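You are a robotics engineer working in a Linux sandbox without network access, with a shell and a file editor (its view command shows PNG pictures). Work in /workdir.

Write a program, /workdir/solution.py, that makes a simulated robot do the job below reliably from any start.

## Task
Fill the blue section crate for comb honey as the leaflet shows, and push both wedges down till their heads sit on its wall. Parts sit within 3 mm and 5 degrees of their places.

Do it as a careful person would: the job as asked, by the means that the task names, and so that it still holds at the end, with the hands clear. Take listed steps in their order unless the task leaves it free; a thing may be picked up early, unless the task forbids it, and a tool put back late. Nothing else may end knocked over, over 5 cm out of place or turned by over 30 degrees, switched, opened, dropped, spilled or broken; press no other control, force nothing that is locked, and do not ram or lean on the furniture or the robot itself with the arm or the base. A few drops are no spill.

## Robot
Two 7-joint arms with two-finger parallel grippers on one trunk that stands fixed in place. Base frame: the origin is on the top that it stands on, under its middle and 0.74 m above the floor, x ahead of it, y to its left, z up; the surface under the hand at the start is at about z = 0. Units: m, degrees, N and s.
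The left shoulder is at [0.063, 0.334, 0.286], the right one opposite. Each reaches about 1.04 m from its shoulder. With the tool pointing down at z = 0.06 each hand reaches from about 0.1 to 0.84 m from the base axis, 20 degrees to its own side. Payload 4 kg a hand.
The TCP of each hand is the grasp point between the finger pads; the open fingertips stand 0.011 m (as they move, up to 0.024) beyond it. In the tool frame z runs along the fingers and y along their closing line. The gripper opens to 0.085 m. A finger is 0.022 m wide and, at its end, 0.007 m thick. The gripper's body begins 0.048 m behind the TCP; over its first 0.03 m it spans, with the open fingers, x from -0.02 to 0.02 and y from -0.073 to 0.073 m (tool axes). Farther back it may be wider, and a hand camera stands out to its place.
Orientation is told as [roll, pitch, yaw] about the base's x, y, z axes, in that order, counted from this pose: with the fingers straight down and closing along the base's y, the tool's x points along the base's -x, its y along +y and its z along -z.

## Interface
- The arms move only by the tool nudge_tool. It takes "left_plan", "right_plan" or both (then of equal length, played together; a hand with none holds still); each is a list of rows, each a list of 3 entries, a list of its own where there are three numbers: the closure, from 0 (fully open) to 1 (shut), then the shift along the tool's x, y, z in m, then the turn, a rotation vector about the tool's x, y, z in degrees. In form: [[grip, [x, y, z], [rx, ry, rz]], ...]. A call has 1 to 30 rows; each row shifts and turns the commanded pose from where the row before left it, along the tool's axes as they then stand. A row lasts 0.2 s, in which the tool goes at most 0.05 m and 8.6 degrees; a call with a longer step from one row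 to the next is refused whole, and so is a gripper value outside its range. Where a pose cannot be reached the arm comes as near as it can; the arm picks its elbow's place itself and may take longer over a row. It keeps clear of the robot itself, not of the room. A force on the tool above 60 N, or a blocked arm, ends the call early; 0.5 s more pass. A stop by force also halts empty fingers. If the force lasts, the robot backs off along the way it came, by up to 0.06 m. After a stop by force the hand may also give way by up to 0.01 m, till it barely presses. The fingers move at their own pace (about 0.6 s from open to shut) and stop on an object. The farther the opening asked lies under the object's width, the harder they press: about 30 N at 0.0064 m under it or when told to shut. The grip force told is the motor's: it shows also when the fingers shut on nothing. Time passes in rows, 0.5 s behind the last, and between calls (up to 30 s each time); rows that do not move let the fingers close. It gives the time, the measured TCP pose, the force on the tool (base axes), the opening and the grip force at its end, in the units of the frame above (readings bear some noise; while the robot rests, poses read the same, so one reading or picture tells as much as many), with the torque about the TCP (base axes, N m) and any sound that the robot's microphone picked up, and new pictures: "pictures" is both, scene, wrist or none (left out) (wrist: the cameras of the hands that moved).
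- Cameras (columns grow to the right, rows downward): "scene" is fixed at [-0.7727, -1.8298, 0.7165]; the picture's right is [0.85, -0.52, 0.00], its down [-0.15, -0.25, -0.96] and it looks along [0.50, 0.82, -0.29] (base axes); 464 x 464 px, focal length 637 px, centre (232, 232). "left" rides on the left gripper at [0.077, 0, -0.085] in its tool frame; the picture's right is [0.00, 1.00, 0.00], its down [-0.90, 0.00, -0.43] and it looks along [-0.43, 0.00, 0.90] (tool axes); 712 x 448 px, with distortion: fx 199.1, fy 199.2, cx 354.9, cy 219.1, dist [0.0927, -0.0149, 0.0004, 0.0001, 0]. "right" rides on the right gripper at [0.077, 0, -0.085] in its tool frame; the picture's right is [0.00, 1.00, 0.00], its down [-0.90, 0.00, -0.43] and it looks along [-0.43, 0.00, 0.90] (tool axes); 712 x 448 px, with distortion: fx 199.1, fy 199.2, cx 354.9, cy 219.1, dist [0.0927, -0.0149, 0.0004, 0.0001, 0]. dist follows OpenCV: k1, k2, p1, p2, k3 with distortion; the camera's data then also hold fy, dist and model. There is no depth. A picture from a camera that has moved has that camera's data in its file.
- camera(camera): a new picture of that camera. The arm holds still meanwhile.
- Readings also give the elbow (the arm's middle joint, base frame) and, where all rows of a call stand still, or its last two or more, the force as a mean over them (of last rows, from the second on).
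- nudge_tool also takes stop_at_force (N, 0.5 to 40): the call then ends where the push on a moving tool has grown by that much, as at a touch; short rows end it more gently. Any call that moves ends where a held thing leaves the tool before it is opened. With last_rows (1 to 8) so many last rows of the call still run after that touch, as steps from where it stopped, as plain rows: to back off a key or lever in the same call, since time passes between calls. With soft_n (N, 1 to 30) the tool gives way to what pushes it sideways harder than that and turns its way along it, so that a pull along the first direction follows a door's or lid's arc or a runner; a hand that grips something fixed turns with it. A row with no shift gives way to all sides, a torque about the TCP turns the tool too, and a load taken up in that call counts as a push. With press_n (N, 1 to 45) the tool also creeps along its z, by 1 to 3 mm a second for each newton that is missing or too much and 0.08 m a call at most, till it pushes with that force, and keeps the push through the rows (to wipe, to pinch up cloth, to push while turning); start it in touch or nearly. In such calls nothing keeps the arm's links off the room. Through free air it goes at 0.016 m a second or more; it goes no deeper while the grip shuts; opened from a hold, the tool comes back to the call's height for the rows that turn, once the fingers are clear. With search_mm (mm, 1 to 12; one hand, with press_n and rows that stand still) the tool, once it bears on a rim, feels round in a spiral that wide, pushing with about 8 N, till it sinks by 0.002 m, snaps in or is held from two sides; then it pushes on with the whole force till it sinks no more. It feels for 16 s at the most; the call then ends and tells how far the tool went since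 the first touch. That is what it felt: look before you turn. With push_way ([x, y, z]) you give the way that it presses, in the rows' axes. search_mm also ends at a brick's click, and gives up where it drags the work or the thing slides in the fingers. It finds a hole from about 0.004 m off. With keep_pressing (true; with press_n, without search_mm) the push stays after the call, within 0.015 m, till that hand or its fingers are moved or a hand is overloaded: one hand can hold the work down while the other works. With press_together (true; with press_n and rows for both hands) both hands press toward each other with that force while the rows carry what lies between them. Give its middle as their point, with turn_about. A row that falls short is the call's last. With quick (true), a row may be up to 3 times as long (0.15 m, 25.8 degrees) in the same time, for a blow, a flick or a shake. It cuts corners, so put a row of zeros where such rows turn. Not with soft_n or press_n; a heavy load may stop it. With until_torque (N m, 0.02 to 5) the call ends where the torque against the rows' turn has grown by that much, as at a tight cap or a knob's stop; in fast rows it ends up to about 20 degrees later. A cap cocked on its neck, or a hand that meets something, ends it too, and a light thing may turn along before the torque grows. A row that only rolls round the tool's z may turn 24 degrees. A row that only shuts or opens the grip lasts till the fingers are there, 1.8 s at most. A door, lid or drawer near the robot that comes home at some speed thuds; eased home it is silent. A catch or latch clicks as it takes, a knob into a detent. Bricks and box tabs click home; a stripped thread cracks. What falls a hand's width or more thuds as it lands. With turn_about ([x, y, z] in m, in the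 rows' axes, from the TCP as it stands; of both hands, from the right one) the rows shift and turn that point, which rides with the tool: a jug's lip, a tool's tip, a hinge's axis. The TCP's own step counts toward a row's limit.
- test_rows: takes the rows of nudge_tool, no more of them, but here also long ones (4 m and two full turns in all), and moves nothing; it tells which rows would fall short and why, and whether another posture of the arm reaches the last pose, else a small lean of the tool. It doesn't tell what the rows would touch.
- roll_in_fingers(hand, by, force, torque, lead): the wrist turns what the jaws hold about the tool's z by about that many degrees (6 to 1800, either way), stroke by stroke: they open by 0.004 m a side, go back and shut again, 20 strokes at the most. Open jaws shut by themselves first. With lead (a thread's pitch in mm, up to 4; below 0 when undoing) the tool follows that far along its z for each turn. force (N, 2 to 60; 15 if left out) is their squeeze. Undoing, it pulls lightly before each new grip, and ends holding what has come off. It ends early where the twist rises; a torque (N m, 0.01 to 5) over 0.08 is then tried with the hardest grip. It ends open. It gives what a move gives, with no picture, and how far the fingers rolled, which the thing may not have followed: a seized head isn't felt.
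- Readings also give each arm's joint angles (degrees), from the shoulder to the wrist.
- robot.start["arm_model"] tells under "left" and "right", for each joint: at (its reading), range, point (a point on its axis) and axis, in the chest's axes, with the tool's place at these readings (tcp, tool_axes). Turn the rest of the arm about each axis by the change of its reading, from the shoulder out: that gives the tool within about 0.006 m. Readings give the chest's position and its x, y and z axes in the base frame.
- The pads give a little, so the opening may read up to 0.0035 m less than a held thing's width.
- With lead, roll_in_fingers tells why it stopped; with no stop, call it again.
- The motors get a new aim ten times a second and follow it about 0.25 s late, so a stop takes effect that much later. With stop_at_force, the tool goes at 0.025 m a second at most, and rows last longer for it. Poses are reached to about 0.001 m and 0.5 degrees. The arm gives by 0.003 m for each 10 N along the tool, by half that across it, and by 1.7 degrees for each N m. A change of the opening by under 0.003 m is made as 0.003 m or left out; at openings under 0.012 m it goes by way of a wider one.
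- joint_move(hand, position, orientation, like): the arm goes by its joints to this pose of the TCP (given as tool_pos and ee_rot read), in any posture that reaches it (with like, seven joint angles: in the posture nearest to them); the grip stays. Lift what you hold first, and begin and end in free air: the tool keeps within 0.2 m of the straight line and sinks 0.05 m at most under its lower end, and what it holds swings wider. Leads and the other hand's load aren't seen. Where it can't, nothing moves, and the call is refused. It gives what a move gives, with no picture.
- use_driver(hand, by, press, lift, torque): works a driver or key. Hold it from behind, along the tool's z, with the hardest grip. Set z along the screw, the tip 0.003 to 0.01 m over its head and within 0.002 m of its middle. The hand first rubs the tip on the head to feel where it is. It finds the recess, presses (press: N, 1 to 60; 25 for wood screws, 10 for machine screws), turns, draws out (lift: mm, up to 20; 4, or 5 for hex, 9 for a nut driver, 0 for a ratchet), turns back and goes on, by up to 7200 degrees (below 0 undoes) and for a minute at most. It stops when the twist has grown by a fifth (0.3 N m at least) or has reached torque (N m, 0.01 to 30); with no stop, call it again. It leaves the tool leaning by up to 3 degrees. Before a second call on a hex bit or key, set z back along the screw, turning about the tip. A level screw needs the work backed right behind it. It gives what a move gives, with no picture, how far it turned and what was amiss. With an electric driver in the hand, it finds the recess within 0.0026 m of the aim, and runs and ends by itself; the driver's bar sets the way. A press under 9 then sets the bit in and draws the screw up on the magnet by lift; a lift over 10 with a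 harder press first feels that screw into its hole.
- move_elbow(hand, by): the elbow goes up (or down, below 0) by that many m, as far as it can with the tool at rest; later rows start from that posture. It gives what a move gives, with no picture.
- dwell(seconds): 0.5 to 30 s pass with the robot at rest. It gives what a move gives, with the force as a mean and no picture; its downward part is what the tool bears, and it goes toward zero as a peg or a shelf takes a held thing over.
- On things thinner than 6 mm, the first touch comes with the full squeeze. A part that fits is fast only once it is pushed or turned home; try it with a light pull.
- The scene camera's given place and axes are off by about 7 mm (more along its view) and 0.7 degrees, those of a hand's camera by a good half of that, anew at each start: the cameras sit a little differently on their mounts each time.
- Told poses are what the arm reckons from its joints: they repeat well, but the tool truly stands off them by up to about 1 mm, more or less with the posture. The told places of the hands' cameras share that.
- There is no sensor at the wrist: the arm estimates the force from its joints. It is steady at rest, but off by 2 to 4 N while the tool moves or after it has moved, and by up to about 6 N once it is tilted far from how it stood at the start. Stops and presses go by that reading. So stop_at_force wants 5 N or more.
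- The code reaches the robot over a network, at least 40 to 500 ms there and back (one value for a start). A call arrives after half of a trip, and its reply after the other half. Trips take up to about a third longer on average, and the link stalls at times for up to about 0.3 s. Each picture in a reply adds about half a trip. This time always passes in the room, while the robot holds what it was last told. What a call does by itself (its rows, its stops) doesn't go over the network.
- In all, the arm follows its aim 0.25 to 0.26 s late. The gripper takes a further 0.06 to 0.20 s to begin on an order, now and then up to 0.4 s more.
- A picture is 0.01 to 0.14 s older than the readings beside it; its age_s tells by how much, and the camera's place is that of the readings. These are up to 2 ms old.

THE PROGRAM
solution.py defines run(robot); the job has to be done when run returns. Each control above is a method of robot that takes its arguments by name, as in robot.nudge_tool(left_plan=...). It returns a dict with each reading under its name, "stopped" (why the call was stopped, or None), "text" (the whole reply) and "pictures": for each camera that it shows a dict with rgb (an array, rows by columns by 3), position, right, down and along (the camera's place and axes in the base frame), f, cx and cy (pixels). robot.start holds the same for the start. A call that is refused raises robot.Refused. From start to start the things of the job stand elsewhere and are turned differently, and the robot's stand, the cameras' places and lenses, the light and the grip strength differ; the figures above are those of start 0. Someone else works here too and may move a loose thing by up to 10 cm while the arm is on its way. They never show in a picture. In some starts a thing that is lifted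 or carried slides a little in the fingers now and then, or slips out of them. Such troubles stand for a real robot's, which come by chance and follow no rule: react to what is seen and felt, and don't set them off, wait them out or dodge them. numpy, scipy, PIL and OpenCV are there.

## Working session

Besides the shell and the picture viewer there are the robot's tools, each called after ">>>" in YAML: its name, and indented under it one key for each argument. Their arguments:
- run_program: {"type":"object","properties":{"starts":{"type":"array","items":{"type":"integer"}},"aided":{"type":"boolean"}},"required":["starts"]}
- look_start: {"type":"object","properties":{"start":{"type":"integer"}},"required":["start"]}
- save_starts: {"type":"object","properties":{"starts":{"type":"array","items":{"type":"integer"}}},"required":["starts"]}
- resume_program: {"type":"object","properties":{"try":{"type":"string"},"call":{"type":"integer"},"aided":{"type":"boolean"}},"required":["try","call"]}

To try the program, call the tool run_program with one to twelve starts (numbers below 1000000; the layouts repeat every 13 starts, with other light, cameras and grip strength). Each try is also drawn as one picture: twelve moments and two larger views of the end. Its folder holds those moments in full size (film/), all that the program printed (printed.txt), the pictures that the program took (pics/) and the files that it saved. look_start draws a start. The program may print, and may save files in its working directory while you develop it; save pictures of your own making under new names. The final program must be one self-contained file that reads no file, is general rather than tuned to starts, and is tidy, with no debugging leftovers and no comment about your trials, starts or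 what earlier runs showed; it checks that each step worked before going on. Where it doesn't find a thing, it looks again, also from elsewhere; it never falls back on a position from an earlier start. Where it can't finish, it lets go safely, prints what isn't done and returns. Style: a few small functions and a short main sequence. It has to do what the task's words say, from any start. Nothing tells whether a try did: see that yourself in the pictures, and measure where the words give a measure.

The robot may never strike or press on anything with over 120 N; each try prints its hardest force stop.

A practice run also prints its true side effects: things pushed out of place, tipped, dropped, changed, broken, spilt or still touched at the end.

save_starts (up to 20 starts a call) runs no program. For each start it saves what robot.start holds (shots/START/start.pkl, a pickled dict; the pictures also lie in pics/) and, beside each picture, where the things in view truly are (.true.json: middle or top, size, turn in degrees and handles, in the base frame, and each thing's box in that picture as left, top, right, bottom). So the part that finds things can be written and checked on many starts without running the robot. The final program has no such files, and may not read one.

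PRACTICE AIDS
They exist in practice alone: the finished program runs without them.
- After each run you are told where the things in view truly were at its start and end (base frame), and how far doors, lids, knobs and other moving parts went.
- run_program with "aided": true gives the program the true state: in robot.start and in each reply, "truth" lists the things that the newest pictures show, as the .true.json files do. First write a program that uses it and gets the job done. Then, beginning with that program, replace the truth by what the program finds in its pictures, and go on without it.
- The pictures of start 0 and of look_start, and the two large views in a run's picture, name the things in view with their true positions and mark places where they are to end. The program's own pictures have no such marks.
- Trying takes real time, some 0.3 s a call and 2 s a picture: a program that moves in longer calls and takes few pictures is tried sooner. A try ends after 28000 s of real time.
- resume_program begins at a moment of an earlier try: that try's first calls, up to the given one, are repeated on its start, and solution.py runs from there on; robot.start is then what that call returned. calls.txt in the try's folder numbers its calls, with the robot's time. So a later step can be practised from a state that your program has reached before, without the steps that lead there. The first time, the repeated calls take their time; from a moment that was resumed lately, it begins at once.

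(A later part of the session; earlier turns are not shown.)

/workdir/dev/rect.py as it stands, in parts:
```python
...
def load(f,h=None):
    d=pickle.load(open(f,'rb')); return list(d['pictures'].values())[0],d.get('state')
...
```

>>> run_program:
  starts: [3,4,6,20,8,9,10,11,12]
  aided: true

```text
start 3: the program ran to its end; ended at 51 s after 41 calls; force stops 0; side effects: none; picture: runs/010_start3/film.png
truly, at the start (base frame, m): section crate middle [0.201, -0.294, 0.038], turned 88.0 degrees; slotted separator middle [0.228, -0.003, 0.047], turned 81.0 degrees; honey section middle [0.108, -0.637, 0.054], turned -72.0 degrees; honey section middle [0.293, -0.519, 0.054], turned 173.0 degrees; honey section middle [0.373, -0.312, 0.054], turned 42.0 degrees; honey section middle [0.049, -0.482, 0.054], turned -82.0 degrees; follower board middle [0.178, 0.005, 0.078], turned 81.0 degrees; wedge middle [0.373, -0.078, 0.051], turned 91.0 degrees; wedge middle [0.372, -0.008, 0.051], turned 91.0 degrees; wedge rack middle [0.375, -0.043, 0.03], turned 91.0 degrees; scrap tray middle [0.275, -0.905, 0.015], turned 90.0 degrees; board rack middle [0.203, 0.001, 0.021], turned 81.0 degrees
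truly, at the end (base frame, m): section crate middle [0.201, -0.294, 0.038], turned 88.0 degrees; slotted separator middle [0.228, -0.003, 0.047], turned 81.0 degrees; honey section middle [0.108, -0.637, 0.054], turned -72.0 degrees; honey section middle [0.293, -0.519, 0.054], turned 173.0 degrees; honey section middle [0.373, -0.312, 0.054], turned 42.0 degrees; honey section middle [0.049, -0.482, 0.054], turned -82.0 degrees; follower board middle [0.178, 0.005, 0.078], turned 81.0 degrees; wedge middle [0.373, -0.078, 0.051], turned 91.0 degrees; wedge middle [0.372, -0.008, 0.051], turned 91.0 degrees; fittings box leaflet middle [-0.094, 0.55, 0.133], turned 90.0 degrees; yellow fittings box middle [0.235, 0.602, 0.002], turned 180.0 degrees; yellow fittings box back wall middle [0.235, 0.501, 0.002], turned to -0.0 degrees (shut 90.0, open 0.0); yellow fittings box right lid wing middle [0.135, 0.402, 0.002], turned to 0.0 degrees (shut 90.0, open 0.0); section crate leaflet middle [-0.113, -0.347, 0.133], turned 89.0 degrees; yellow fittings box lid middle [0.235, 0.405, 0.002], turned to 0.0 degrees (shut 90.0, open 0.0)
truly, parts that move: yellow fittings box back wall turns from 90 (shut) to 0 (open) degrees: -0 at the start, -0 to -0 on the way, -0 at the end; yellow fittings box left side turns from 90 (shut) to 0 (open) degrees: 0 at the start, 0 to 0 on the way, 0 at the end; yellow fittings box left back ear turns from 90 (shut) to 0 (open) degrees: 0 at the start, 0 to 0 on the way, 0 at the end; yellow fittings box right lid wing turns from 90 (shut) to 0 (open) degrees: 0 at the start, 0 to 0 on the way, 0 at the end; yellow fittings box lid turns from 90 (shut) to 0 (open) degrees: 0 at the start, 0 to 0 on the way, 0 at the end; yellow fittings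 box right side turns from 90 (shut) to 0 (open) degrees: 0 at the start, 0 to 0 on the way, 0 at the end; yellow fittings box right front ear turns from 90 (shut) to 0 (open) degrees: -0 at the start, -0 to -0 on the way, -0 at the end; yellow fittings box right back ear turns from 90 (shut) to 0 (open) degrees: 0 at the start, 0 to 0 on the way, 0 at the end
[0s/0] view 0 scene run
[0s/0] view 1 right run
[0s/0] view 2 left run
[0s/0] wall [-1.    0.    0.24]
[4s/3] travel right [-90.  -1.  -0. 102.  -0.  80.  -0.] off [16. -1. 16.  1.  0. -0.  0.]
[5s/6] view 3 right run
[13s/14] travel left [-90.  -1.  -0. 102.  -0.  80.   0.] off [ 78.  -9.  69.   2.   9.   1. -11.]
[14s/16] view 4 left run
[14s/16] wall [-1.    0.    0.24]
[14s/16] crate [ 0.22 -0.2 ]
[20s/21] travel left [ 60. -13.  -0. 126.   0.  47.   0.] off [-9.  0. -7. -0. -3.  0.  4.]
[21s/23] view 5 left survey
[23s/26] travel left [ 90.   8.  -0. 107.   0.  45.   0.] off [-22.   1. -25.  -1.   6.   0.  -6.]
[24s/28] view 6 left survey
[31s/34] travel left [-90.  -1.  -0. 102.  -0.  80.   0.] off [66. -5. 61.  1.  5.  0. -6.]
[33s/36] travel right [-60.   1.   0. 111.  -0.  68.  -0.] off [ 2. -0.  3.  0.  0. -0.  0.]
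[34s/39] view 7 right survey
[36s/40] travel right [-30.   1.  -0. 111.   0.  68.  -0.] off [-11.   0. -11.  -0.   0.  -0.  -0.]
[37s/43] view 8 right survey
[39s/45] travel right [  0.   1.  -0. 111.  -0.  68.  -0.] off [-25.   1. -25.  -1.   1.   0.  -0.]
[40s/47] view 9 right survey
[42s/48] travel right [ 30.   1.   0. 111.  -0.  68.  -0.] off [-38.   1. -39.  -1.   2.  -0.  -2.]
[43s/51] view 10 right survey
[45s/53] travel right [ 60.   1.  -0. 111.   0.  68.  -0.] off [-50.   3. -52.  -1.   3.   0.  -3.]
[46s/55] view 11 right survey
[51s/59] travel right [-90.  -1.  -0. 102.  -0.  80.  -0.] off [26. -1. 26.  1.  1.  0. -1.]
[51s/59] wall [-1.    0.    0.24]

start 4: the program ran to its end; ended at 51 s after 41 calls; force stops 0; side effects: none; picture: runs/010_start4/film.png
truly, at the start (base frame, m): section crate middle [0.207, -0.338, 0.038], turned 93.0 degrees; slotted separator middle [0.18, -0.062, 0.047], turned 71.0 degrees; honey section middle [0.372, -0.55, 0.054], turned 75.0 degrees; honey section middle [0.362, -0.285, 0.054], turned -43.0 degrees; honey section middle [0.21, -0.562, 0.054], turned 3.0 degrees; honey section middle [0.067, -0.468, 0.054], turned 73.0 degrees; follower board middle [0.132, -0.046, 0.078], turned 71.0 degrees; wedge middle [0.319, -0.106, 0.051], turned 58.0 degrees; wedge middle [0.355, -0.046, 0.051], turned 58.0 degrees; wedge rack middle [0.339, -0.077, 0.03], turned 58.0 degrees; board rack middle [0.156, -0.054, 0.021], turned 71.0 degrees
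truly, at the end (base frame, m): section crate middle [0.207, -0.338, 0.038], turned 93.0 degrees; slotted separator middle [0.18, -0.062, 0.047], turned 71.0 degrees; honey section middle [0.372, -0.55, 0.054], turned 75.0 degrees; honey section middle [0.362, -0.285, 0.054], turned -43.0 degrees; honey section middle [0.21, -0.562, 0.054], turned 3.0 degrees; honey section middle [0.067, -0.468, 0.054], turned 73.0 degrees; follower board middle [0.132, -0.046, 0.078], turned 71.0 degrees; wedge middle [0.319, -0.106, 0.051], turned 58.0 degrees; wedge middle [0.355, -0.046, 0.051], turned 58.0 degrees; fittings box leaflet middle [-0.094, 0.55, 0.133], turned 90.0 degrees; yellow fittings box right side middle [0.124, 0.602, 0.002], turned to 0.0 degrees (shut 90.0, open 0.0); yellow fittings box middle [0.235, 0.602, 0.002], turned 180.0 degrees; yellow fittings box front wall middle [0.235, 0.702, 0.002], turned to -0.0 degrees (shut 90.0, open 0.0); yellow fittings box inner wall middle [0.235, 0.757, 0.002], turned to 0.0 degrees (shut 90.0, open 0.0); yellow fittings box back wall middle [0.235, 0.501, 0.002], turned to -0.0 degrees (shut 90.0, open 0.0); yellow fittings box right lid wing middle [0.135, 0.402, 0.002], turned to 0.0 degrees (shut 90.0, open 0.0)
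truly, parts that move: yellow fittings box right side turns from 90 (shut) to 0 (open) degrees: 0 at the start, 0 to 0 on the way, 0 at the end; yellow fittings box front wall turns from 90 (shut) to 0 (open) degrees: -0 at the start, -0 to -0 on the way, -0 at the end; yellow fittings box inner wall turns from 90 (shut) to 0 (open) degrees: 0 at the start, 0 to 0 on the way, 0 at the end; yellow fittings box back wall turns from 90 (shut) to 0 (open) degrees: -0 at the start, -0 to -0 on the way, -0 at the end; yellow fittings box left side turns from 90 (shut) to 0 (open) degrees: 0 at the start, 0 to 0 on the way, 0 at the end; yellow fittings box right lid wing turns from 90 (shut) to 0 (open) degrees: 0 at the start, 0 to 0 on the way, 0 at the end; yellow fittings box right front ear turns from 90 (shut) to 0 (open) degrees: -0 at the start, -0 to -0 on the way, -0 at the end; yellow fittings box right back ear turns from 90 (shut) to 0 (open) degrees: 0 at the start, 0 to 0 on the way, 0 at the end
[0s/0] view 0 scene run
[0s/0] view 1 right run
[0s/0] view 2 left run
[0s/0] wall [-1.    -0.017  0.25 ]
[4s/3] travel right [-90.  -1.  -0. 102.  -0.  80.  -0.] off [24. -1. 24.  1.  1.  0. -1.]
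[5s/6] view 3 right run
[13s/14] travel left [-90.  -1.  -0. 102.  -0.  80.   0.] off [76. -7. 68.  2.  8.  0. -9.]
[14s/17] view 4 left run
[14s/17] wall [-1.    0.    0.24]
[14s/17] crate [ 0.19 -0.26]
[20s/21] travel left [ 60. -13.  -0. 126.   0.  47.   0.] off [-13.   0. -10.  -0.  -4.   0.   5.]
[21s/24] view 5 left survey
[23s/26] travel left [ 90.   8.  -0. 107.   0.  45.   0.] off [-21.   1. -25.  -1.   7.   0.  -7.]
[24s/28] view 6 left survey
[31s/34] travel left [-90.  -1.  -0. 102.  -0.  80.   0.] off [65. -4. 60.  1.  5.  0. -5.]
[32s/36] travel right [-60.   1.   0. 111.  -0.  68.  -0.] off [10. -0. 10.  0.  0. -0. -0.]
[33s/38] view 7 right survey
[36s/40] travel right [-30.   1.  -0. 111.   0.  68.  -0.] off [-5.  0. -4. -0. -0. -0.  0.]
[37s/43] view 8 right survey
[38s/44] travel right [  0.   1.  -0. 111.  -0.  68.  -0.] off [-18.   1. -18.  -1.   1.   0.  -0.]
[40s/46] view 9 right survey
[42s/48] travel right [ 30.   1.   0. 111.  -0.  68.  -0.] off [-32.   2. -33.  -1.   2.   0.  -2.]
[43s/51] view 10 right survey
[45s/52] travel right [ 60.   1.  -0. 111.   0.  68.  -0.] off [-50.   3. -52.  -1.   4.   0.  -4.]
[46s/54] view 11 right survey
[51s/58] travel right [-90.  -1.  -0. 102.  -0.  80.  -0.] off [27. -1. 26.  1.  1.  0. -1.]
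[51s/58] wall [-1.    0.    0.24]

start 6: the program ran to its end; ended at 56 s after 41 calls; force stops 0; side effects: none; picture: runs/010_start6/film.png
truly, at the start (base frame, m): section crate middle [0.267, 0.078, 0.038], turned 112.0 degrees; slotted separator middle [0.261, -0.186, 0.047], turned -105.0 degrees; honey section middle [0.087, 0.209, 0.054], turned 35.0 degrees; honey section middle [0.062, 0.108, 0.054], turned -170.0 degrees; honey section middle [0.191, 0.349, 0.054], turned -53.0 degrees; honey section middle [0.323, 0.332, 0.054], turned -155.0 degrees; follower board middle [0.309, -0.199, 0.078], turned -105.0 degrees; wedge middle [0.105, 0.013, 0.051], turned -96.0 degrees; wedge middle [0.099, -0.057, 0.051], turned -96.0 degrees; section crate leaflet middle [0.52, 0.054, 0.133], turned -89.0 degrees; board rack middle [0.285, -0.193, 0.021], turned -105.0 degrees; wedge rack middle [0.1, -0.022, 0.03], turned -96.0 degrees
truly, at the end (base frame, m): section crate middle [0.267, 0.078, 0.038], turned 112.0 degrees; slotted separator middle [0.261, -0.186, 0.047], turned -105.0 degrees; honey section middle [0.087, 0.209, 0.054], turned 35.0 degrees; honey section middle [0.062, 0.108, 0.054], turned -170.0 degrees; honey section middle [0.191, 0.349, 0.054], turned -53.0 degrees; honey section middle [0.323, 0.332, 0.054], turned -155.0 degrees; follower board middle [0.309, -0.199, 0.078], turned -105.0 degrees; wedge middle [0.105, 0.013, 0.051], turned -96.0 degrees; wedge middle [0.099, -0.057, 0.051], turned -96.0 degrees; yellow fittings box left lid wing middle [0.064, -0.602, 0.002], turned to 0.0 degrees (shut 90.0, open 0.0); yellow fittings box left back ear middle [0.054, -0.702, 0.002], turned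 to 0.0 degrees (shut 90.0, open 0.0); scrap tray middle [0.125, 0.705, 0.015], turned -90.0 degrees; yellow fittings box lid middle [0.165, -0.605, 0.002], turned to 0.0 degrees (shut 90.0, open 0.0); yellow fittings box back wall middle [0.165, -0.701, 0.002], turned to -0.0 degrees (shut 90.0, open 0.0); yellow fittings box lid flap middle [0.165, -0.515, 0.002], turned to 0.0 degrees (shut 90.0, open 0.0); yellow fittings box left side middle [0.054, -0.802, 0.002], turned to 0.0 degrees (shut 90.0, open 0.0)
truly, parts that move: yellow fittings box lid turns from 90 (shut) to 0 (open) degrees: 0 at the start, 0 to 0 on the way, 0 at the end; yellow fittings box right lid wing turns from 90 (shut) to 0 (open) degrees: 0 at the start, 0 to 0 on the way, 0 at the end; yellow fittings box lid flap turns from 90 (shut) to 0 (open) degrees: 0 at the start, 0 to 0 on the way, 0 at the end; yellow fittings box left lid wing turns from 90 (shut) to 0 (open) degrees: 0 at the start, 0 to 0 on the way, 0 at the end; yellow fittings box left back ear turns from 90 (shut) to 0 (open) degrees: 0 at the start, 0 to 0 on the way, 0 at the end; yellow fittings box back wall turns from 90 (shut) to 0 (open) degrees: -0 at the start, -0 to -0 on the way, -0 at the end; yellow fittings box left side turns from 90 (shut) to 0 (open) degrees: 0 at the start, 0 to 0 on the way, 0 at the end
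[0s/0] view 0 scene run
[0s/0] view 1 right run
[0s/0] view 2 left run
[0s/0] wall [1.    0.    0.655]
[4s/4] travel left [-90.  -1.  -0. 102.  -0.  80.   0.] off [33. -1. 32.  1.  1.  0. -1.]
[5s/7] view 3 left run
[14s/15] travel right [-90.  -1.  -0. 102.  -0.  80.  -0.] off [75. -6. 68.  1.  7.  0. -8.]
[15s/17] view 4 right run
[15s/17] wall [1.    0.    0.645]
[15s/17] crate [ 0.25 -0.01]
[20s/21] travel left [ 30.   1.   0. 111.  -0.  68.   0.] off [-26.   1. -27.  -1.   1.   0.  -1.]
[21s/24] view 5 left survey
[23s/25] travel left [ 60.   1.  -0. 111.   0.  68.   0.] off [-40.   2. -41.  -1.   2.   0.  -2.]
[24s/28] view 6 left survey
[27s/29] travel left [ 90.   8.  -0. 107.   0.  45.   0.] off [-45.   7. -55.  -1.  20.   2. -18.]
[28s/32] view 7 left survey
[35s/37] travel left [-90.  -1.  -0. 102.  -0.  80.   0.] off [33. -1. 32.  1.  1. -0. -1.]
[38s/40] travel right [  0.   1.  -0. 111.  -0.  68.  -0.] off [20. -0. 21.  0. -0.  0.  1.]
[39s/43] view 8 right survey
[41s/44] travel right [ 30.   1.   0. 111.  -0.  68.  -0.] off [ 5. -0.  5.  0.  0.  0.  0.]
[42s/47] view 9 right survey
[45s/49] travel right [ 60.   1.  -0. 111.   0.  68.  -0.] off [-11.   0. -10.  -0.   0.  -0.   0.]
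[46s/51] view 10 right survey
[48s/53] travel right [ 90.   8.  -0. 107.   0.  45.  -0.] off [-18.   1. -21.  -0.   5.   0.  -5.]
[49s/54] view 11 right survey
[56s/59] travel right [-90.  -1.  -0. 102.  -0.  80.  -0.] off [68. -4. 64.  1.  5.  0. -6.]
[56s/59] wall [1.    0.    0.635]

start 20: the program ran to its end; ended at 60 s after 35 calls; force stops 0; side effects: none; picture: runs/010_start20/film.png
truly, at the start (base frame, m): section crate middle [0.451, 0.285, 0.038], turned -119.0 degrees; slotted separator middle [0.72, 0.464, 0.047], turned 55.0 degrees; honey section middle [0.137, 0.226, 0.054], turned -43.0 degrees; honey section middle [0.609, 0.194, 0.054], turned 104.0 degrees; honey section middle [0.366, -0.06, 0.054], turned 129.0 degrees; honey section middle [0.526, 0.08, 0.054], turned 124.0 degrees; follower board middle [0.679, 0.493, 0.078], turned 55.0 degrees; wedge middle [0.711, 0.287, 0.051], turned 66.0 degrees; wedge middle [0.739, 0.351, 0.051], turned 66.0 degrees; section crate leaflet middle [0.384, 0.588, 0.133], turned 43.0 degrees; board rack middle [0.7, 0.479, 0.021], turned 55.0 degrees; wedge rack middle [0.727, 0.318, 0.03], turned 66.0 degrees
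truly, at the end (base frame, m): section crate middle [0.451, 0.285, 0.038], turned -119.0 degrees; slotted separator middle [0.72, 0.464, 0.047], turned 55.0 degrees; honey section middle [0.137, 0.226, 0.054], turned -43.0 degrees; honey section middle [0.609, 0.194, 0.054], turned 104.0 degrees; honey section middle [0.366, -0.06, 0.054], turned 129.0 degrees; honey section middle [0.526, 0.08, 0.054], turned 124.0 degrees; follower board middle [0.679, 0.493, 0.078], turned 55.0 degrees; wedge middle [0.711, 0.287, 0.051], turned 66.0 degrees; wedge middle [0.739, 0.351, 0.051], turned 66.0 degrees; section crate leaflet middle [0.384, 0.588, 0.133], turned 43.0 degrees; cracked disc middle [-0.169, -0.573, 0.009], turned 5.0 degrees
[0s/0] view 0 scene run
[0s/0] view 1 right run
[0s/0] view 2 left run
[0s/0] wall [-0.707  0.707  0.275]
[0s/0] swing left [  -0.   26.   37.   76.  -16.   83. -144.] -> [-30.  -1.   0. 102.   0.  80.   0.]
[9s/7] travel left [-30.  -1.   0. 102.   0.  80.   0.] off [12. -0. 12.  0.  0.  0. -0.]
[10s/10] view 3 left run
[19s/18] travel right [-90.  -1.  -0. 102.  -0.  80.  -0.] off [14. -0. 14.  0.  0.  0. -1.]
[20s/20] view 4 right run
[20s/20] wall [-0.707  0.707  0.275]
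[20s/20] crate [0.52 0.3 ]
[20s/20] swing left [-18.  -2.  12. 102.   0.  80.  -0.] -> [-30.   8.   0. 107.   0.  45.  -0.]
[23s/22] travel left [-30.   8.   0. 107.   0.  45.  -0.] off [ 3. -0.  4. -0. -1.  0.  1.]
[24s/25] view 5 left survey
[24s/25] swing left [-27.   8.   4. 107.  -1.  45.   1.] -> [ -0.   8.   0. 107.   0.  45.   0.]
[26s/27] travel left [ -0.   8.   0. 107.   0.  45.   0.] off [-4.  0. -4. -0.  1.  0. -1.]
[27s/29] view 6 left survey
[27s/29] swing left [ -4.   8.  -4. 107.   1.  45.  -1.] -> [-0. 21.  0. 86.  0. 73.  0.]
[30s/31] travel left [-0. 21.  0. 86.  0. 73.  0.] off [ 0. -0.  1.  0. -0. -0.  0.]
[31s/33] view 7 left survey
[34s/35] travel left [30. 21. -0. 86.  0. 73.  0.] off [ -8.   1. -11.  -0.   4.   0.  -4.]
[35s/37] view 8 left survey
[35s/37] swing left [ 22.  21. -11.  86.   4.  74.  -4.] -> [ 60.   1.  -0. 111.   0.  68.   0.]
[38s/39] travel left [ 60.   1.  -0. 111.   0.  68.   0.] off [-5.  0. -5. -0.  0.  0. -0.]
[39s/42] view 9 left survey
[39s/42] swing left [ 54.   2.  -6. 110.   0.  68.   0.] -> [-30.  -1.   0. 102.   0.  80.   0.]
[44s/45] travel left [-30.  -1.   0. 102.   0.  80.   0.] off [11. -0. 11.  0.  0. -0.  0.]
[49s/49] travel right [ 30.   8.   0. 107.  -0.  45.  -0.] off [-35.   4. -41.  -1.  13.   1. -11.]
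[50s/52] view 10 right survey
[52s/53] travel right [ 60.   8.  -0. 107.  -0.  45.  -0.] off [-44.   6. -53.  -2.  18.   2. -16.]
[53s/55] view 11 right survey
[60s/59] travel right [-90.  -1.  -0. 102.  -0.  80.  -0.] off [22. -1. 21.  1.  1. -0. -1.]
[60s/59] wall [-0.707  0.707  0.28 ]

start 8: the program ran to its end; ended at 57 s after 41 calls; force stops 0; side effects: none; picture: runs/010_start8/film.png
truly, at the start (base frame, m): section crate middle [0.167, 0.547, 0.038], turned 86.0 degrees; slotted separator middle [0.137, 0.801, 0.047], turned 90.0 degrees; honey section middle [0.326, 0.46, 0.054], turned -67.0 degrees; honey section middle [0.255, 0.283, 0.054], turned 81.0 degrees; honey section middle [0.013, 0.204, 0.054], turned 90.0 degrees; honey section middle [0.009, 0.49, 0.054], turned 91.0 degrees; follower board middle [0.087, 0.801, 0.078], turned 90.0 degrees; wedge middle [0.339, 0.685, 0.051], turned 90.0 degrees; wedge middle [0.34, 0.755, 0.051], turned 90.0 degrees; board rack middle [0.112, 0.801, 0.021], turned 90.0 degrees; wedge rack middle [0.341, 0.72, 0.03], turned 90.0 degrees; scrap tray middle [0.225, -0.055, 0.015], turned 90.0 degrees; section crate leaflet middle [-0.159, 0.593, 0.133], turned 88.0 degrees
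truly, at the end (base frame, m): section crate middle [0.167, 0.547, 0.038], turned 86.0 degrees; slotted separator middle [0.137, 0.801, 0.047], turned 90.0 degrees; honey section middle [0.326, 0.46, 0.054], turned -67.0 degrees; honey section middle [0.255, 0.283, 0.054], turned 81.0 degrees; honey section middle [0.013, 0.204, 0.054], turned 90.0 degrees; honey section middle [0.009, 0.49, 0.054], turned 91.0 degrees; follower board middle [0.087, 0.801, 0.078], turned 90.0 degrees; wedge middle [0.339, 0.685, 0.051], turned 90.0 degrees; wedge middle [0.34, 0.755, 0.051], turned 90.0 degrees; section crate leaflet middle [-0.159, 0.593, 0.133], turned 88.0 degrees; new disc middle [0.155, -0.525, 0.009], turned 160.0 degrees; board rack middle [0.112, 0.801, 0.021], turned 90.0 degrees; cracked disc middle [0.285, -0.525, 0.009], turned 50.0 degrees; wedge rack middle [0.341, 0.72, 0.03], turned 90.0 degrees
[0s/0] view 0 scene run
[0s/0] view 1 right run
[0s/0] view 2 left run
[0s/0] wall [-1.   0.   0.3]
[3s/3] travel left [-90.  -1.  -0. 102.  -0.  80.   0.] off [30. -1. 29.  1.  1. -0. -1.]
[4s/6] view 3 left run
[13s/13] travel right [-90.  -1.  -0. 102.  -0.  80.  -0.] off [74. -7. 67.  2.  7.  1. -9.]
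[14s/16] view 4 right run
[14s/16] wall [-1.   0.   0.3]
[14s/16] crate [0.16 0.45]
[16s/18] travel left [-60.   1.   0. 111.  -0.  68.   0.] off [15. -0. 15.  0. -0.  0.  1.]
[17s/20] view 5 left survey
[19s/22] travel left [-90. -13.  -0. 126.   0.  47.   0.] off [ 28.  -2.  21.   1.  10.   1. -12.]
[20s/24] view 6 left survey
[23s/27] travel left [-30.   1.  -0. 111.   0.  68.   0.] off [-3.  0. -3. -0. -0.  0.  0.]
[24s/30] view 7 left survey
[28s/33] travel left [-120.    1.    0.  111.   -0.   68.    0.] off [43. -1. 44.  1.  0. -0.  1.]
[29s/36] view 8 left survey
[34s/39] travel left [ -0.   1.   0. 111.   0.  68.   0.] off [-14.   0. -14.  -0.   0.  -0.  -0.]
[35s/42] view 9 left survey
[36s/43] travel left [ 30.   1.   0. 111.  -0.  68.   0.] off [-27.   1. -28.  -1.   1.   0.  -1.]
[38s/45] view 10 left survey
[42s/49] travel left [-90.  -1.  -0. 102.  -0.  80.   0.] off [35. -1. 34.  1.  1.  0. -1.]
[49s/55] travel right [ 90.   8.  -0. 107.   0.  45.  -0.] off [-19.   1. -22.  -1.   6.   0.  -5.]
[50s/58] view 11 right survey
[56s/62] travel right [-90.  -1.  -0. 102.  -0.  80.  -0.] off [67. -5. 62.  1.  6.  0. -6.]
[56s/63] wall [-1.   0.   0.3]

start 9: the program ran to its end; ended at 58 s after 41 calls; force stops 0; side effects: none; picture: runs/010_start9/film.png
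truly, at the start (base frame, m): section crate middle [0.248, -0.282, 0.038], turned -173.0 degrees; slotted separator middle [0.168, -0.041, 0.047], turned 87.0 degrees; honey section middle [0.363, -0.463, 0.054], turned 96.0 degrees; honey section middle [0.069, -0.461, 0.054], turned 45.0 degrees; honey section middle [0.269, -0.461, 0.054], turned 69.0 degrees; honey section middle [0.083, -0.575, 0.054], turned 160.0 degrees; follower board middle [0.118, -0.038, 0.078], turned 87.0 degrees; wedge middle [0.282, -0.138, 0.051], turned 100.0 degrees; wedge middle [0.27, -0.069, 0.051], turned 100.0 degrees; wedge rack middle [0.278, -0.104, 0.03], turned 100.0 degrees
truly, at the end (base frame, m): section crate middle [0.248, -0.282, 0.038], turned -173.0 degrees; slotted separator middle [0.168, -0.041, 0.047], turned 87.0 degrees; honey section middle [0.363, -0.463, 0.054], turned 96.0 degrees; honey section middle [0.069, -0.461, 0.054], turned 45.0 degrees; honey section middle [0.269, -0.461, 0.054], turned 69.0 degrees; honey section middle [0.083, -0.575, 0.054], turned 160.0 degrees; follower board middle [0.118, -0.038, 0.078], turned 87.0 degrees; wedge middle [0.282, -0.138, 0.051], turned 100.0 degrees; wedge middle [0.27, -0.069, 0.051], turned 100.0 degrees; fittings box leaflet middle [-0.094, 0.55, 0.133], turned 90.0 degrees; yellow fittings box right side middle [0.124, 0.602, 0.002], turned to 0.0 degrees (shut 90.0, open 0.0); yellow fittings box right front ear middle [0.124, 0.704, 0.002], turned to -0.0 degrees (shut 90.0, open 0.0); yellow fittings box right back ear middle [0.125, 0.501, 0.002], turned to 0.0 degrees (shut 90.0, open 0.0); yellow fittings box middle [0.235, 0.602, 0.002], turned 180.0 degrees; yellow fittings box front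 wall middle [0.235, 0.702, 0.002], turned to -0.0 degrees (shut 90.0, open 0.0); section crate leaflet middle [-0.115, -0.384, 0.133], turned 85.0 degrees
truly, parts that move: yellow fittings box right side turns from 90 (shut) to 0 (open) degrees: 0 at the start, 0 to 0 on the way, 0 at the end; yellow fittings box right front ear turns from 90 (shut) to 0 (open) degrees: -0 at the start, -0 to -0 on the way, -0 at the end; yellow fittings box right back ear turns from 90 (shut) to 0 (open) degrees: 0 at the start, 0 to 0 on the way, 0 at the end; yellow fittings box front wall turns from 90 (shut) to 0 (open) degrees: -0 at the start, -0 to -0 on the way, -0 at the end; yellow fittings box wall top turns from 90 (shut) to 0 (open) degrees: -0 at the start, -0 to -0 on the way, -0 at the end
[0s/0] view 0 scene run
[0s/0] view 1 right run
[0s/0] view 2 left run
[0s/0] wall [-1.     0.     0.245]
[4s/4] travel right [-90.  -1.  -0. 102.  -0.  80.  -0.] off [28. -1. 27.  1.  1.  0. -0.]
[5s/7] view 3 right run
[14s/15] travel left [-90.  -1.  -0. 102.  -0.  80.   0.] off [49. -2. 46.  1.  3. -0. -3.]
[16s/17] view 4 left run
[16s/17] wall [-1.    0.    0.24]
[16s/17] crate [ 0.26 -0.23]
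[23s/22] travel left [60. 21. -0. 86.  0. 73.  0.] off [-14.   2. -20.  -1.   8.   1.  -7.]
[24s/25] view 5 left survey
[26s/27] travel left [90. 21. -0. 86.  0. 73.  0.] off [-21.   3. -31.  -1.  13.   2. -11.]
[28s/29] view 6 left survey
[34s/34] travel left [-90.  -1.  -0. 102.  -0.  80.   0.] off [48. -2. 46.  1.  2.  0. -2.]
[36s/36] travel right [-60.   1.   0. 111.  -0.  68.  -0.] off [13. -0. 13.  0. -0.  0.  1.]
[38s/39] view 7 right survey
[40s/40] travel right [-30.   1.  -0. 111.   0.  68.  -0.] off [-1.  0. -1. -0. -0. -0.  0.]
[42s/43] view 8 right survey
[44s/45] travel right [  0.   1.  -0. 111.  -0.  68.  -0.] off [-15.   0. -16.  -1.   1.   0.  -1.]
[45s/47] view 9 right survey
[47s/48] travel right [ 30.   1.   0. 111.  -0.  68.  -0.] off [-29.   1. -30.  -1.   1.  -0.  -1.]
[48s/51] view 10 right survey
[51s/52] travel right [ 60.   1.  -0. 111.   0.  68.  -0.] off [-43.   2. -44.  -1.   2.  -0.  -2.]
[52s/55] view 11 right survey
[58s/58] travel right [-90.  -1.  -0. 102.  -0.  80.  -0.] off [28. -1. 27.  1.  1.  0. -1.]
[58s/59] wall [-1.    0.    0.24]

start 10: the program ran to its end; ended at 56 s after 41 calls; force stops 0; side effects: none; picture: runs/010_start10/film.png
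truly, at the start (base frame, m): section crate middle [0.197, 0.516, 0.038], turned 176.0 degrees; slotted separator middle [0.113, 0.74, 0.047], turned 112.0 degrees; honey section middle [0.338, 0.195, 0.054], turned 90.0 degrees; honey section middle [0.161, 0.224, 0.054], turned 98.0 degrees; honey section middle [0.22, 0.379, 0.054], turned 19.0 degrees; honey section middle [0.028, 0.215, 0.054], turned -141.0 degrees; follower board middle [0.067, 0.722, 0.078], turned 112.0 degrees; wedge middle [0.264, 0.685, 0.051], turned 106.0 degrees; wedge middle [0.244, 0.752, 0.051], turned 106.0 degrees; board rack middle [0.09, 0.731, 0.021], turned 112.0 degrees; wedge rack middle [0.256, 0.719, 0.03], turned 106.0 degrees; scrap tray middle [0.225, -0.155, 0.015], turned 90.0 degrees; yellow fittings box lid flap middle [0.185, 1.064, 0.002], turned to 0.0 degrees (shut 90.0, open 0.0)
truly, at the end (base frame, m): section crate middle [0.197, 0.516, 0.038], turned 176.0 degrees; slotted separator middle [0.113, 0.74, 0.047], turned 112.0 degrees; honey section middle [0.338, 0.195, 0.054], turned 90.0 degrees; honey section middle [0.161, 0.224, 0.054], turned 98.0 degrees; honey section middle [0.22, 0.379, 0.054], turned 19.0 degrees; honey section middle [0.028, 0.215, 0.054], turned -141.0 degrees; follower board middle [0.067, 0.722, 0.078], turned 112.0 degrees; wedge middle [0.264, 0.685, 0.051], turned 106.0 degrees; wedge middle [0.244, 0.752, 0.051], turned 106.0 degrees; board rack middle [0.09, 0.731, 0.021], turned 112.0 degrees; new disc middle [0.155, -0.625, 0.009], turned 160.0 degrees; wedge rack middle [0.256, 0.719, 0.03], turned 106.0 degrees; section crate leaflet middle [-0.155, 0.403, 0.133], turned 94.0 degrees; cracked disc middle [0.285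, -0.625, 0.009], turned 50.0 degrees
truly, parts that move: yellow fittings box lid flap turns from 90 (shut) to 0 (open) degrees: 0 at the start, 0 to 0 on the way, 0 at the end
[0s/0] view 0 scene run
[0s/0] view 1 right run
[0s/0] view 2 left run
[0s/0] wall [-1.    0.    0.29]
[4s/3] travel left [-90.  -1.  -0. 102.  -0.  80.   0.] off [ 9. -0.  9.  0.  0.  0. -0.]
[5s/6] view 3 left run
[13s/14] travel right [-90.  -1.  -0. 102.  -0.  80.  -0.] off [74. -7. 68.  2.  7.  0. -9.]
[15s/17] view 4 right run
[15s/17] wall [-1.    0.    0.29]
[15s/17] crate [0.25 0.49]
[16s/18] travel left [-90. -13.  -0. 126.   0.  47.   0.] off [ 6.  0.  5.  0.  2.  0. -2.]
[18s/21] view 5 left survey
[20s/23] travel left [-60.   1.   0. 111.  -0.  68.   0.] off [-7.  0. -8. -0.  0. -0. -0.]
[21s/25] view 6 left survey
[24s/28] travel left [-120.    1.    0.  111.   -0.   68.    0.] off [25. -1. 26.  1. -0. -0.  1.]
[25s/30] view 7 left survey
[30s/34] travel left [-30.   1.  -0. 111.   0.  68.   0.] off [-15.   1. -15.  -1.   1.   0.  -0.]
[31s/37] view 8 left survey
[32s/39] travel left [ -0.   1.   0. 111.   0.  68.   0.] off [-28.   1. -29.  -1.   1.   0.  -1.]
[34s/41] view 9 left survey
[36s/42] travel left [ 30.   1.   0. 111.  -0.  68.   0.] off [-41.   2. -43.  -1.   3.   0.  -2.]
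[37s/45] view 10 left survey
[42s/49] travel left [-90.  -1.  -0. 102.  -0.  80.   0.] off [22. -1. 22.  1.  1. -0. -1.]
[48s/55] travel right [ 90.   8.  -0. 107.   0.  45.  -0.] off [-19.   1. -22.  -1.   6.   0.  -5.]
[50s/58] view 11 right survey
[56s/63] travel right [-90.  -1.  -0. 102.  -0.  80.  -0.] off [68. -5. 63.  2.  6.  0. -6.]
[56s/63] wall [-1.    0.    0.29]

start 11: the program ran to its end; ended at 57 s after 42 calls; force stops 0; side effects: none; picture: runs/010_start11/film.png
truly, at the start (base frame, m): section crate middle [0.223, 0.246, 0.038], turned 87.0 degrees; slotted separator middle [0.238, 0.569, 0.047], turned 105.0 degrees; honey section middle [0.396, 0.171, 0.054], turned 99.0 degrees; honey section middle [0.229, 0.026, 0.054], turned 105.0 degrees; honey section middle [0.389, 0.331, 0.054], turned 22.0 degrees; honey section middle [0.077, 0.192, 0.054], turned -54.0 degrees; follower board middle [0.19, 0.556, 0.078], turned 105.0 degrees; wedge middle [0.344, 0.434, 0.051], turned 89.0 degrees; wedge middle [0.345, 0.504, 0.051], turned 89.0 degrees; wedge rack middle [0.347, 0.469, 0.03], turned 89.0 degrees; board rack middle [0.214, 0.563, 0.021], turned 105.0 degrees
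truly, at the end (base frame, m): section crate middle [0.223, 0.246, 0.038], turned 87.0 degrees; slotted separator middle [0.238, 0.569, 0.047], turned 105.0 degrees; honey section middle [0.396, 0.171, 0.054], turned 99.0 degrees; honey section middle [0.229, 0.026, 0.054], turned 105.0 degrees; honey section middle [0.389, 0.331, 0.054], turned 22.0 degrees; honey section middle [0.077, 0.192, 0.054], turned -54.0 degrees; follower board middle [0.19, 0.556, 0.078], turned 105.0 degrees; wedge middle [0.344, 0.434, 0.051], turned 89.0 degrees; wedge middle [0.345, 0.504, 0.051], turned 89.0 degrees; board rack middle [0.214, 0.563, 0.021], turned 105.0 degrees; new disc middle [0.205, -0.775, 0.009], turned 160.0 degrees
[0s/0] view 0 scene run
[0s/0] view 1 right run
[0s/0] view 2 left run
[0s/0] wall [-1.     0.     0.225]
[4s/3] travel left [-90.  -1.  -0. 102.  -0.  80.   0.] off [35. -1. 34.  1.  1. -0. -1.]
[5s/5] view 3 left run
[13s/13] travel right [-90.  -1.  -0. 102.  -0.  80.  -0.] off [ 78.  -8.  69.   2.   9.   1. -11.]
[14s/15] view 4 right run
[14s/15] wall [-1.    0.    0.24]
[14s/15] crate [0.21 0.15]
[17s/17] travel left [-30.   1.  -0. 111.   0.  68.   0.] off [ 5. -0.  5.  0.  0.  0. -0.]
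[18s/20] view 5 left survey
[20s/21] travel left [ -0.   1.   0. 111.   0.  68.   0.] off [-10.   0. -10.  -0.   0.  -0.  -0.]
[21s/23] view 6 left survey
[23s/24] travel left [ 30.   1.   0. 111.  -0.  68.   0.] off [-24.   1. -24.  -1.   1.  -0.  -1.]
[24s/27] view 7 left survey
[26s/29] travel left [60. 21. -0. 86.  0. 73.  0.] off [-25.   5. -39.  -1.  16.   2. -15.]
[27s/31] view 8 left survey
[30s/32] swing left [ 60.  28. -48.  85.  21.  77. -19.] -> [90. 21. -0. 86.  0. 73.  0.]
[32s/34] travel left [90. 21. -0. 86.  0. 73.  0.] off [-2.  0. -2.  0.  1. -0. -1.]
[34s/36] view 9 left survey
[40s/41] travel left [-90.  -1.  -0. 102.  -0.  80.   0.] off [ 77.  -9.  68.   2.   9.   1. -11.]
[45s/45] travel right [ 60. -13.  -0. 126.   0.  47.  -0.] off [-9. -0. -7.  0. -3. -0.  4.]
[46s/47] view 10 right survey
[49s/49] travel right [ 90.   8.  -0. 107.   0.  45.  -0.] off [-21.   1. -24.  -1.   6.   0.  -6.]
[50s/51] view 11 right survey
[57s/56] travel right [-90.  -1.  -0. 102.  -0.  80.  -0.] off [67. -4. 62.  1.  5.  0. -5.]
[57s/56] wall [-1.    0.    0.24]

start 12: the program ran to its end; ended at 62 s after 41 calls; force stops 0; side effects: none; picture: runs/010_start12/film.png
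truly, at the start (base frame, m): section crate middle [0.275, -0.481, 0.038], turned -177.0 degrees; slotted separator middle [0.199, -0.71, 0.047], turned -63.0 degrees; honey section middle [0.004, -0.205, 0.054], turned -132.0 degrees; honey section middle [0.032, -0.501, 0.054], turned -33.0 degrees; honey section middle [0.132, -0.161, 0.054], turned -102.0 degrees; honey section middle [0.238, -0.29, 0.054], turned -116.0 degrees; follower board middle [0.244, -0.687, 0.078], turned -63.0 degrees; wedge middle [0.053, -0.675, 0.051], turned -93.0 degrees; wedge middle [0.049, -0.745, 0.051], turned -93.0 degrees; section crate leaflet middle [0.514, -0.385, 0.133], turned -87.0 degrees; board rack middle [0.222, -0.698, 0.021], turned -63.0 degrees
truly, at the end (base frame, m): section crate middle [0.275, -0.481, 0.038], turned -177.0 degrees; slotted separator middle [0.199, -0.71, 0.047], turned -63.0 degrees; honey section middle [0.004, -0.205, 0.054], turned -132.0 degrees; honey section middle [0.032, -0.501, 0.054], turned -33.0 degrees; honey section middle [0.132, -0.161, 0.054], turned -102.0 degrees; honey section middle [0.238, -0.29, 0.054], turned -116.0 degrees; follower board middle [0.244, -0.687, 0.078], turned -63.0 degrees; wedge middle [0.053, -0.675, 0.051], turned -93.0 degrees; wedge middle [0.049, -0.745, 0.051], turned -93.0 degrees; wedge rack middle [0.049, -0.71, 0.03], turned -93.0 degrees; cracked disc middle [0.065, 0.625, 0.009], turned -130.0 degrees; board rack middle [0.222, -0.698, 0.021], turned -63.0 degrees
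[0s/0] view 0 scene run
[0s/0] view 1 right run
[0s/0] view 2 left run
[0s/0] wall [1.   0.   0.64]
[4s/4] travel right [-90.  -1.  -0. 102.  -0.  80.  -0.] off [34. -1. 33.  1.  2.  0. -1.]
[5s/7] view 3 right run
[14s/14] travel left [-90.  -1.  -0. 102.  -0.  80.   0.] off [ 78.  -8.  69.   1.   9.   1. -10.]
[15s/17] view 4 left run
[15s/18] wall [1.   0.   0.64]
[15s/18] crate [ 0.36 -0.48]
[22s/22] travel left [ 60.   8.  -0. 107.  -0.  45.   0.] off [-4.  0. -5. -0.  1.  0. -1.]
[23s/25] view 5 left survey
[29s/29] travel left [-90.  -1.  -0. 102.  -0.  80.   0.] off [71. -6. 65.  2.  6.  0. -7.]
[30s/31] travel right [-60.   1.   0. 111.  -0.  68.  -0.] off [19. -1. 19.  1. -0.  0.  0.]
[32s/34] view 6 right survey
[34s/36] travel right [-30.   1.  -0. 111.   0.  68.  -0.] off [ 4. -0.  5.  0. -0.  0.  0.]
[36s/39] view 7 right survey
[39s/41] travel right [-90.   1.  -0. 111.   0.  68.  -0.] off [35. -1. 35.  1. -0. -0.  0.]
[40s/44] view 8 right survey
[44s/46] travel right [  0.   1.  -0. 111.  -0.  68.  -0.] off [-9.  0. -9. -0.  0.  0. -0.]
[45s/48] view 9 right survey
[50s/51] travel right [-120.    1.    0.  111.   -0.   68.    0.] off [52. -2. 53.  1.  0.  0.  1.]
[51s/54] view 10 right survey
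[56s/57] travel right [ 30.   1.   0. 111.  -0.  68.  -0.] off [-21.   1. -22.  -1.   1.   0.  -1.]
[58s/60] view 11 right survey
[62s/63] travel right [-90.  -1.  -0. 102.  -0.  80.  -0.] off [40. -2. 39.  1.  2.  0. -2.]
[62s/63] wall [1.   0.   0.64]
```

```bash
cd /workdir; python - <<'E'
import pickle,glob,cv2,numpy as np
ims=[]
for r in ('009_start0','009_start1','009_start5'):
    for f in sorted(glob.glob(f'runs/{r}/v*.pkl'))[3:]:
        d=pickle.load(open(f,'rb')); ims.append(cv2.resize(d['picture']['rgb'][::-1,::-1,::-1],None,fx=0.7,fy=0.7,interpolation=cv2.INTER_AREA))
cv2.imwrite('/tmp/m.png',np.vstack([np.hstack(ims[i:i+4]) for i in range(0,24,4)]))
E
```

```text
(no output)
```

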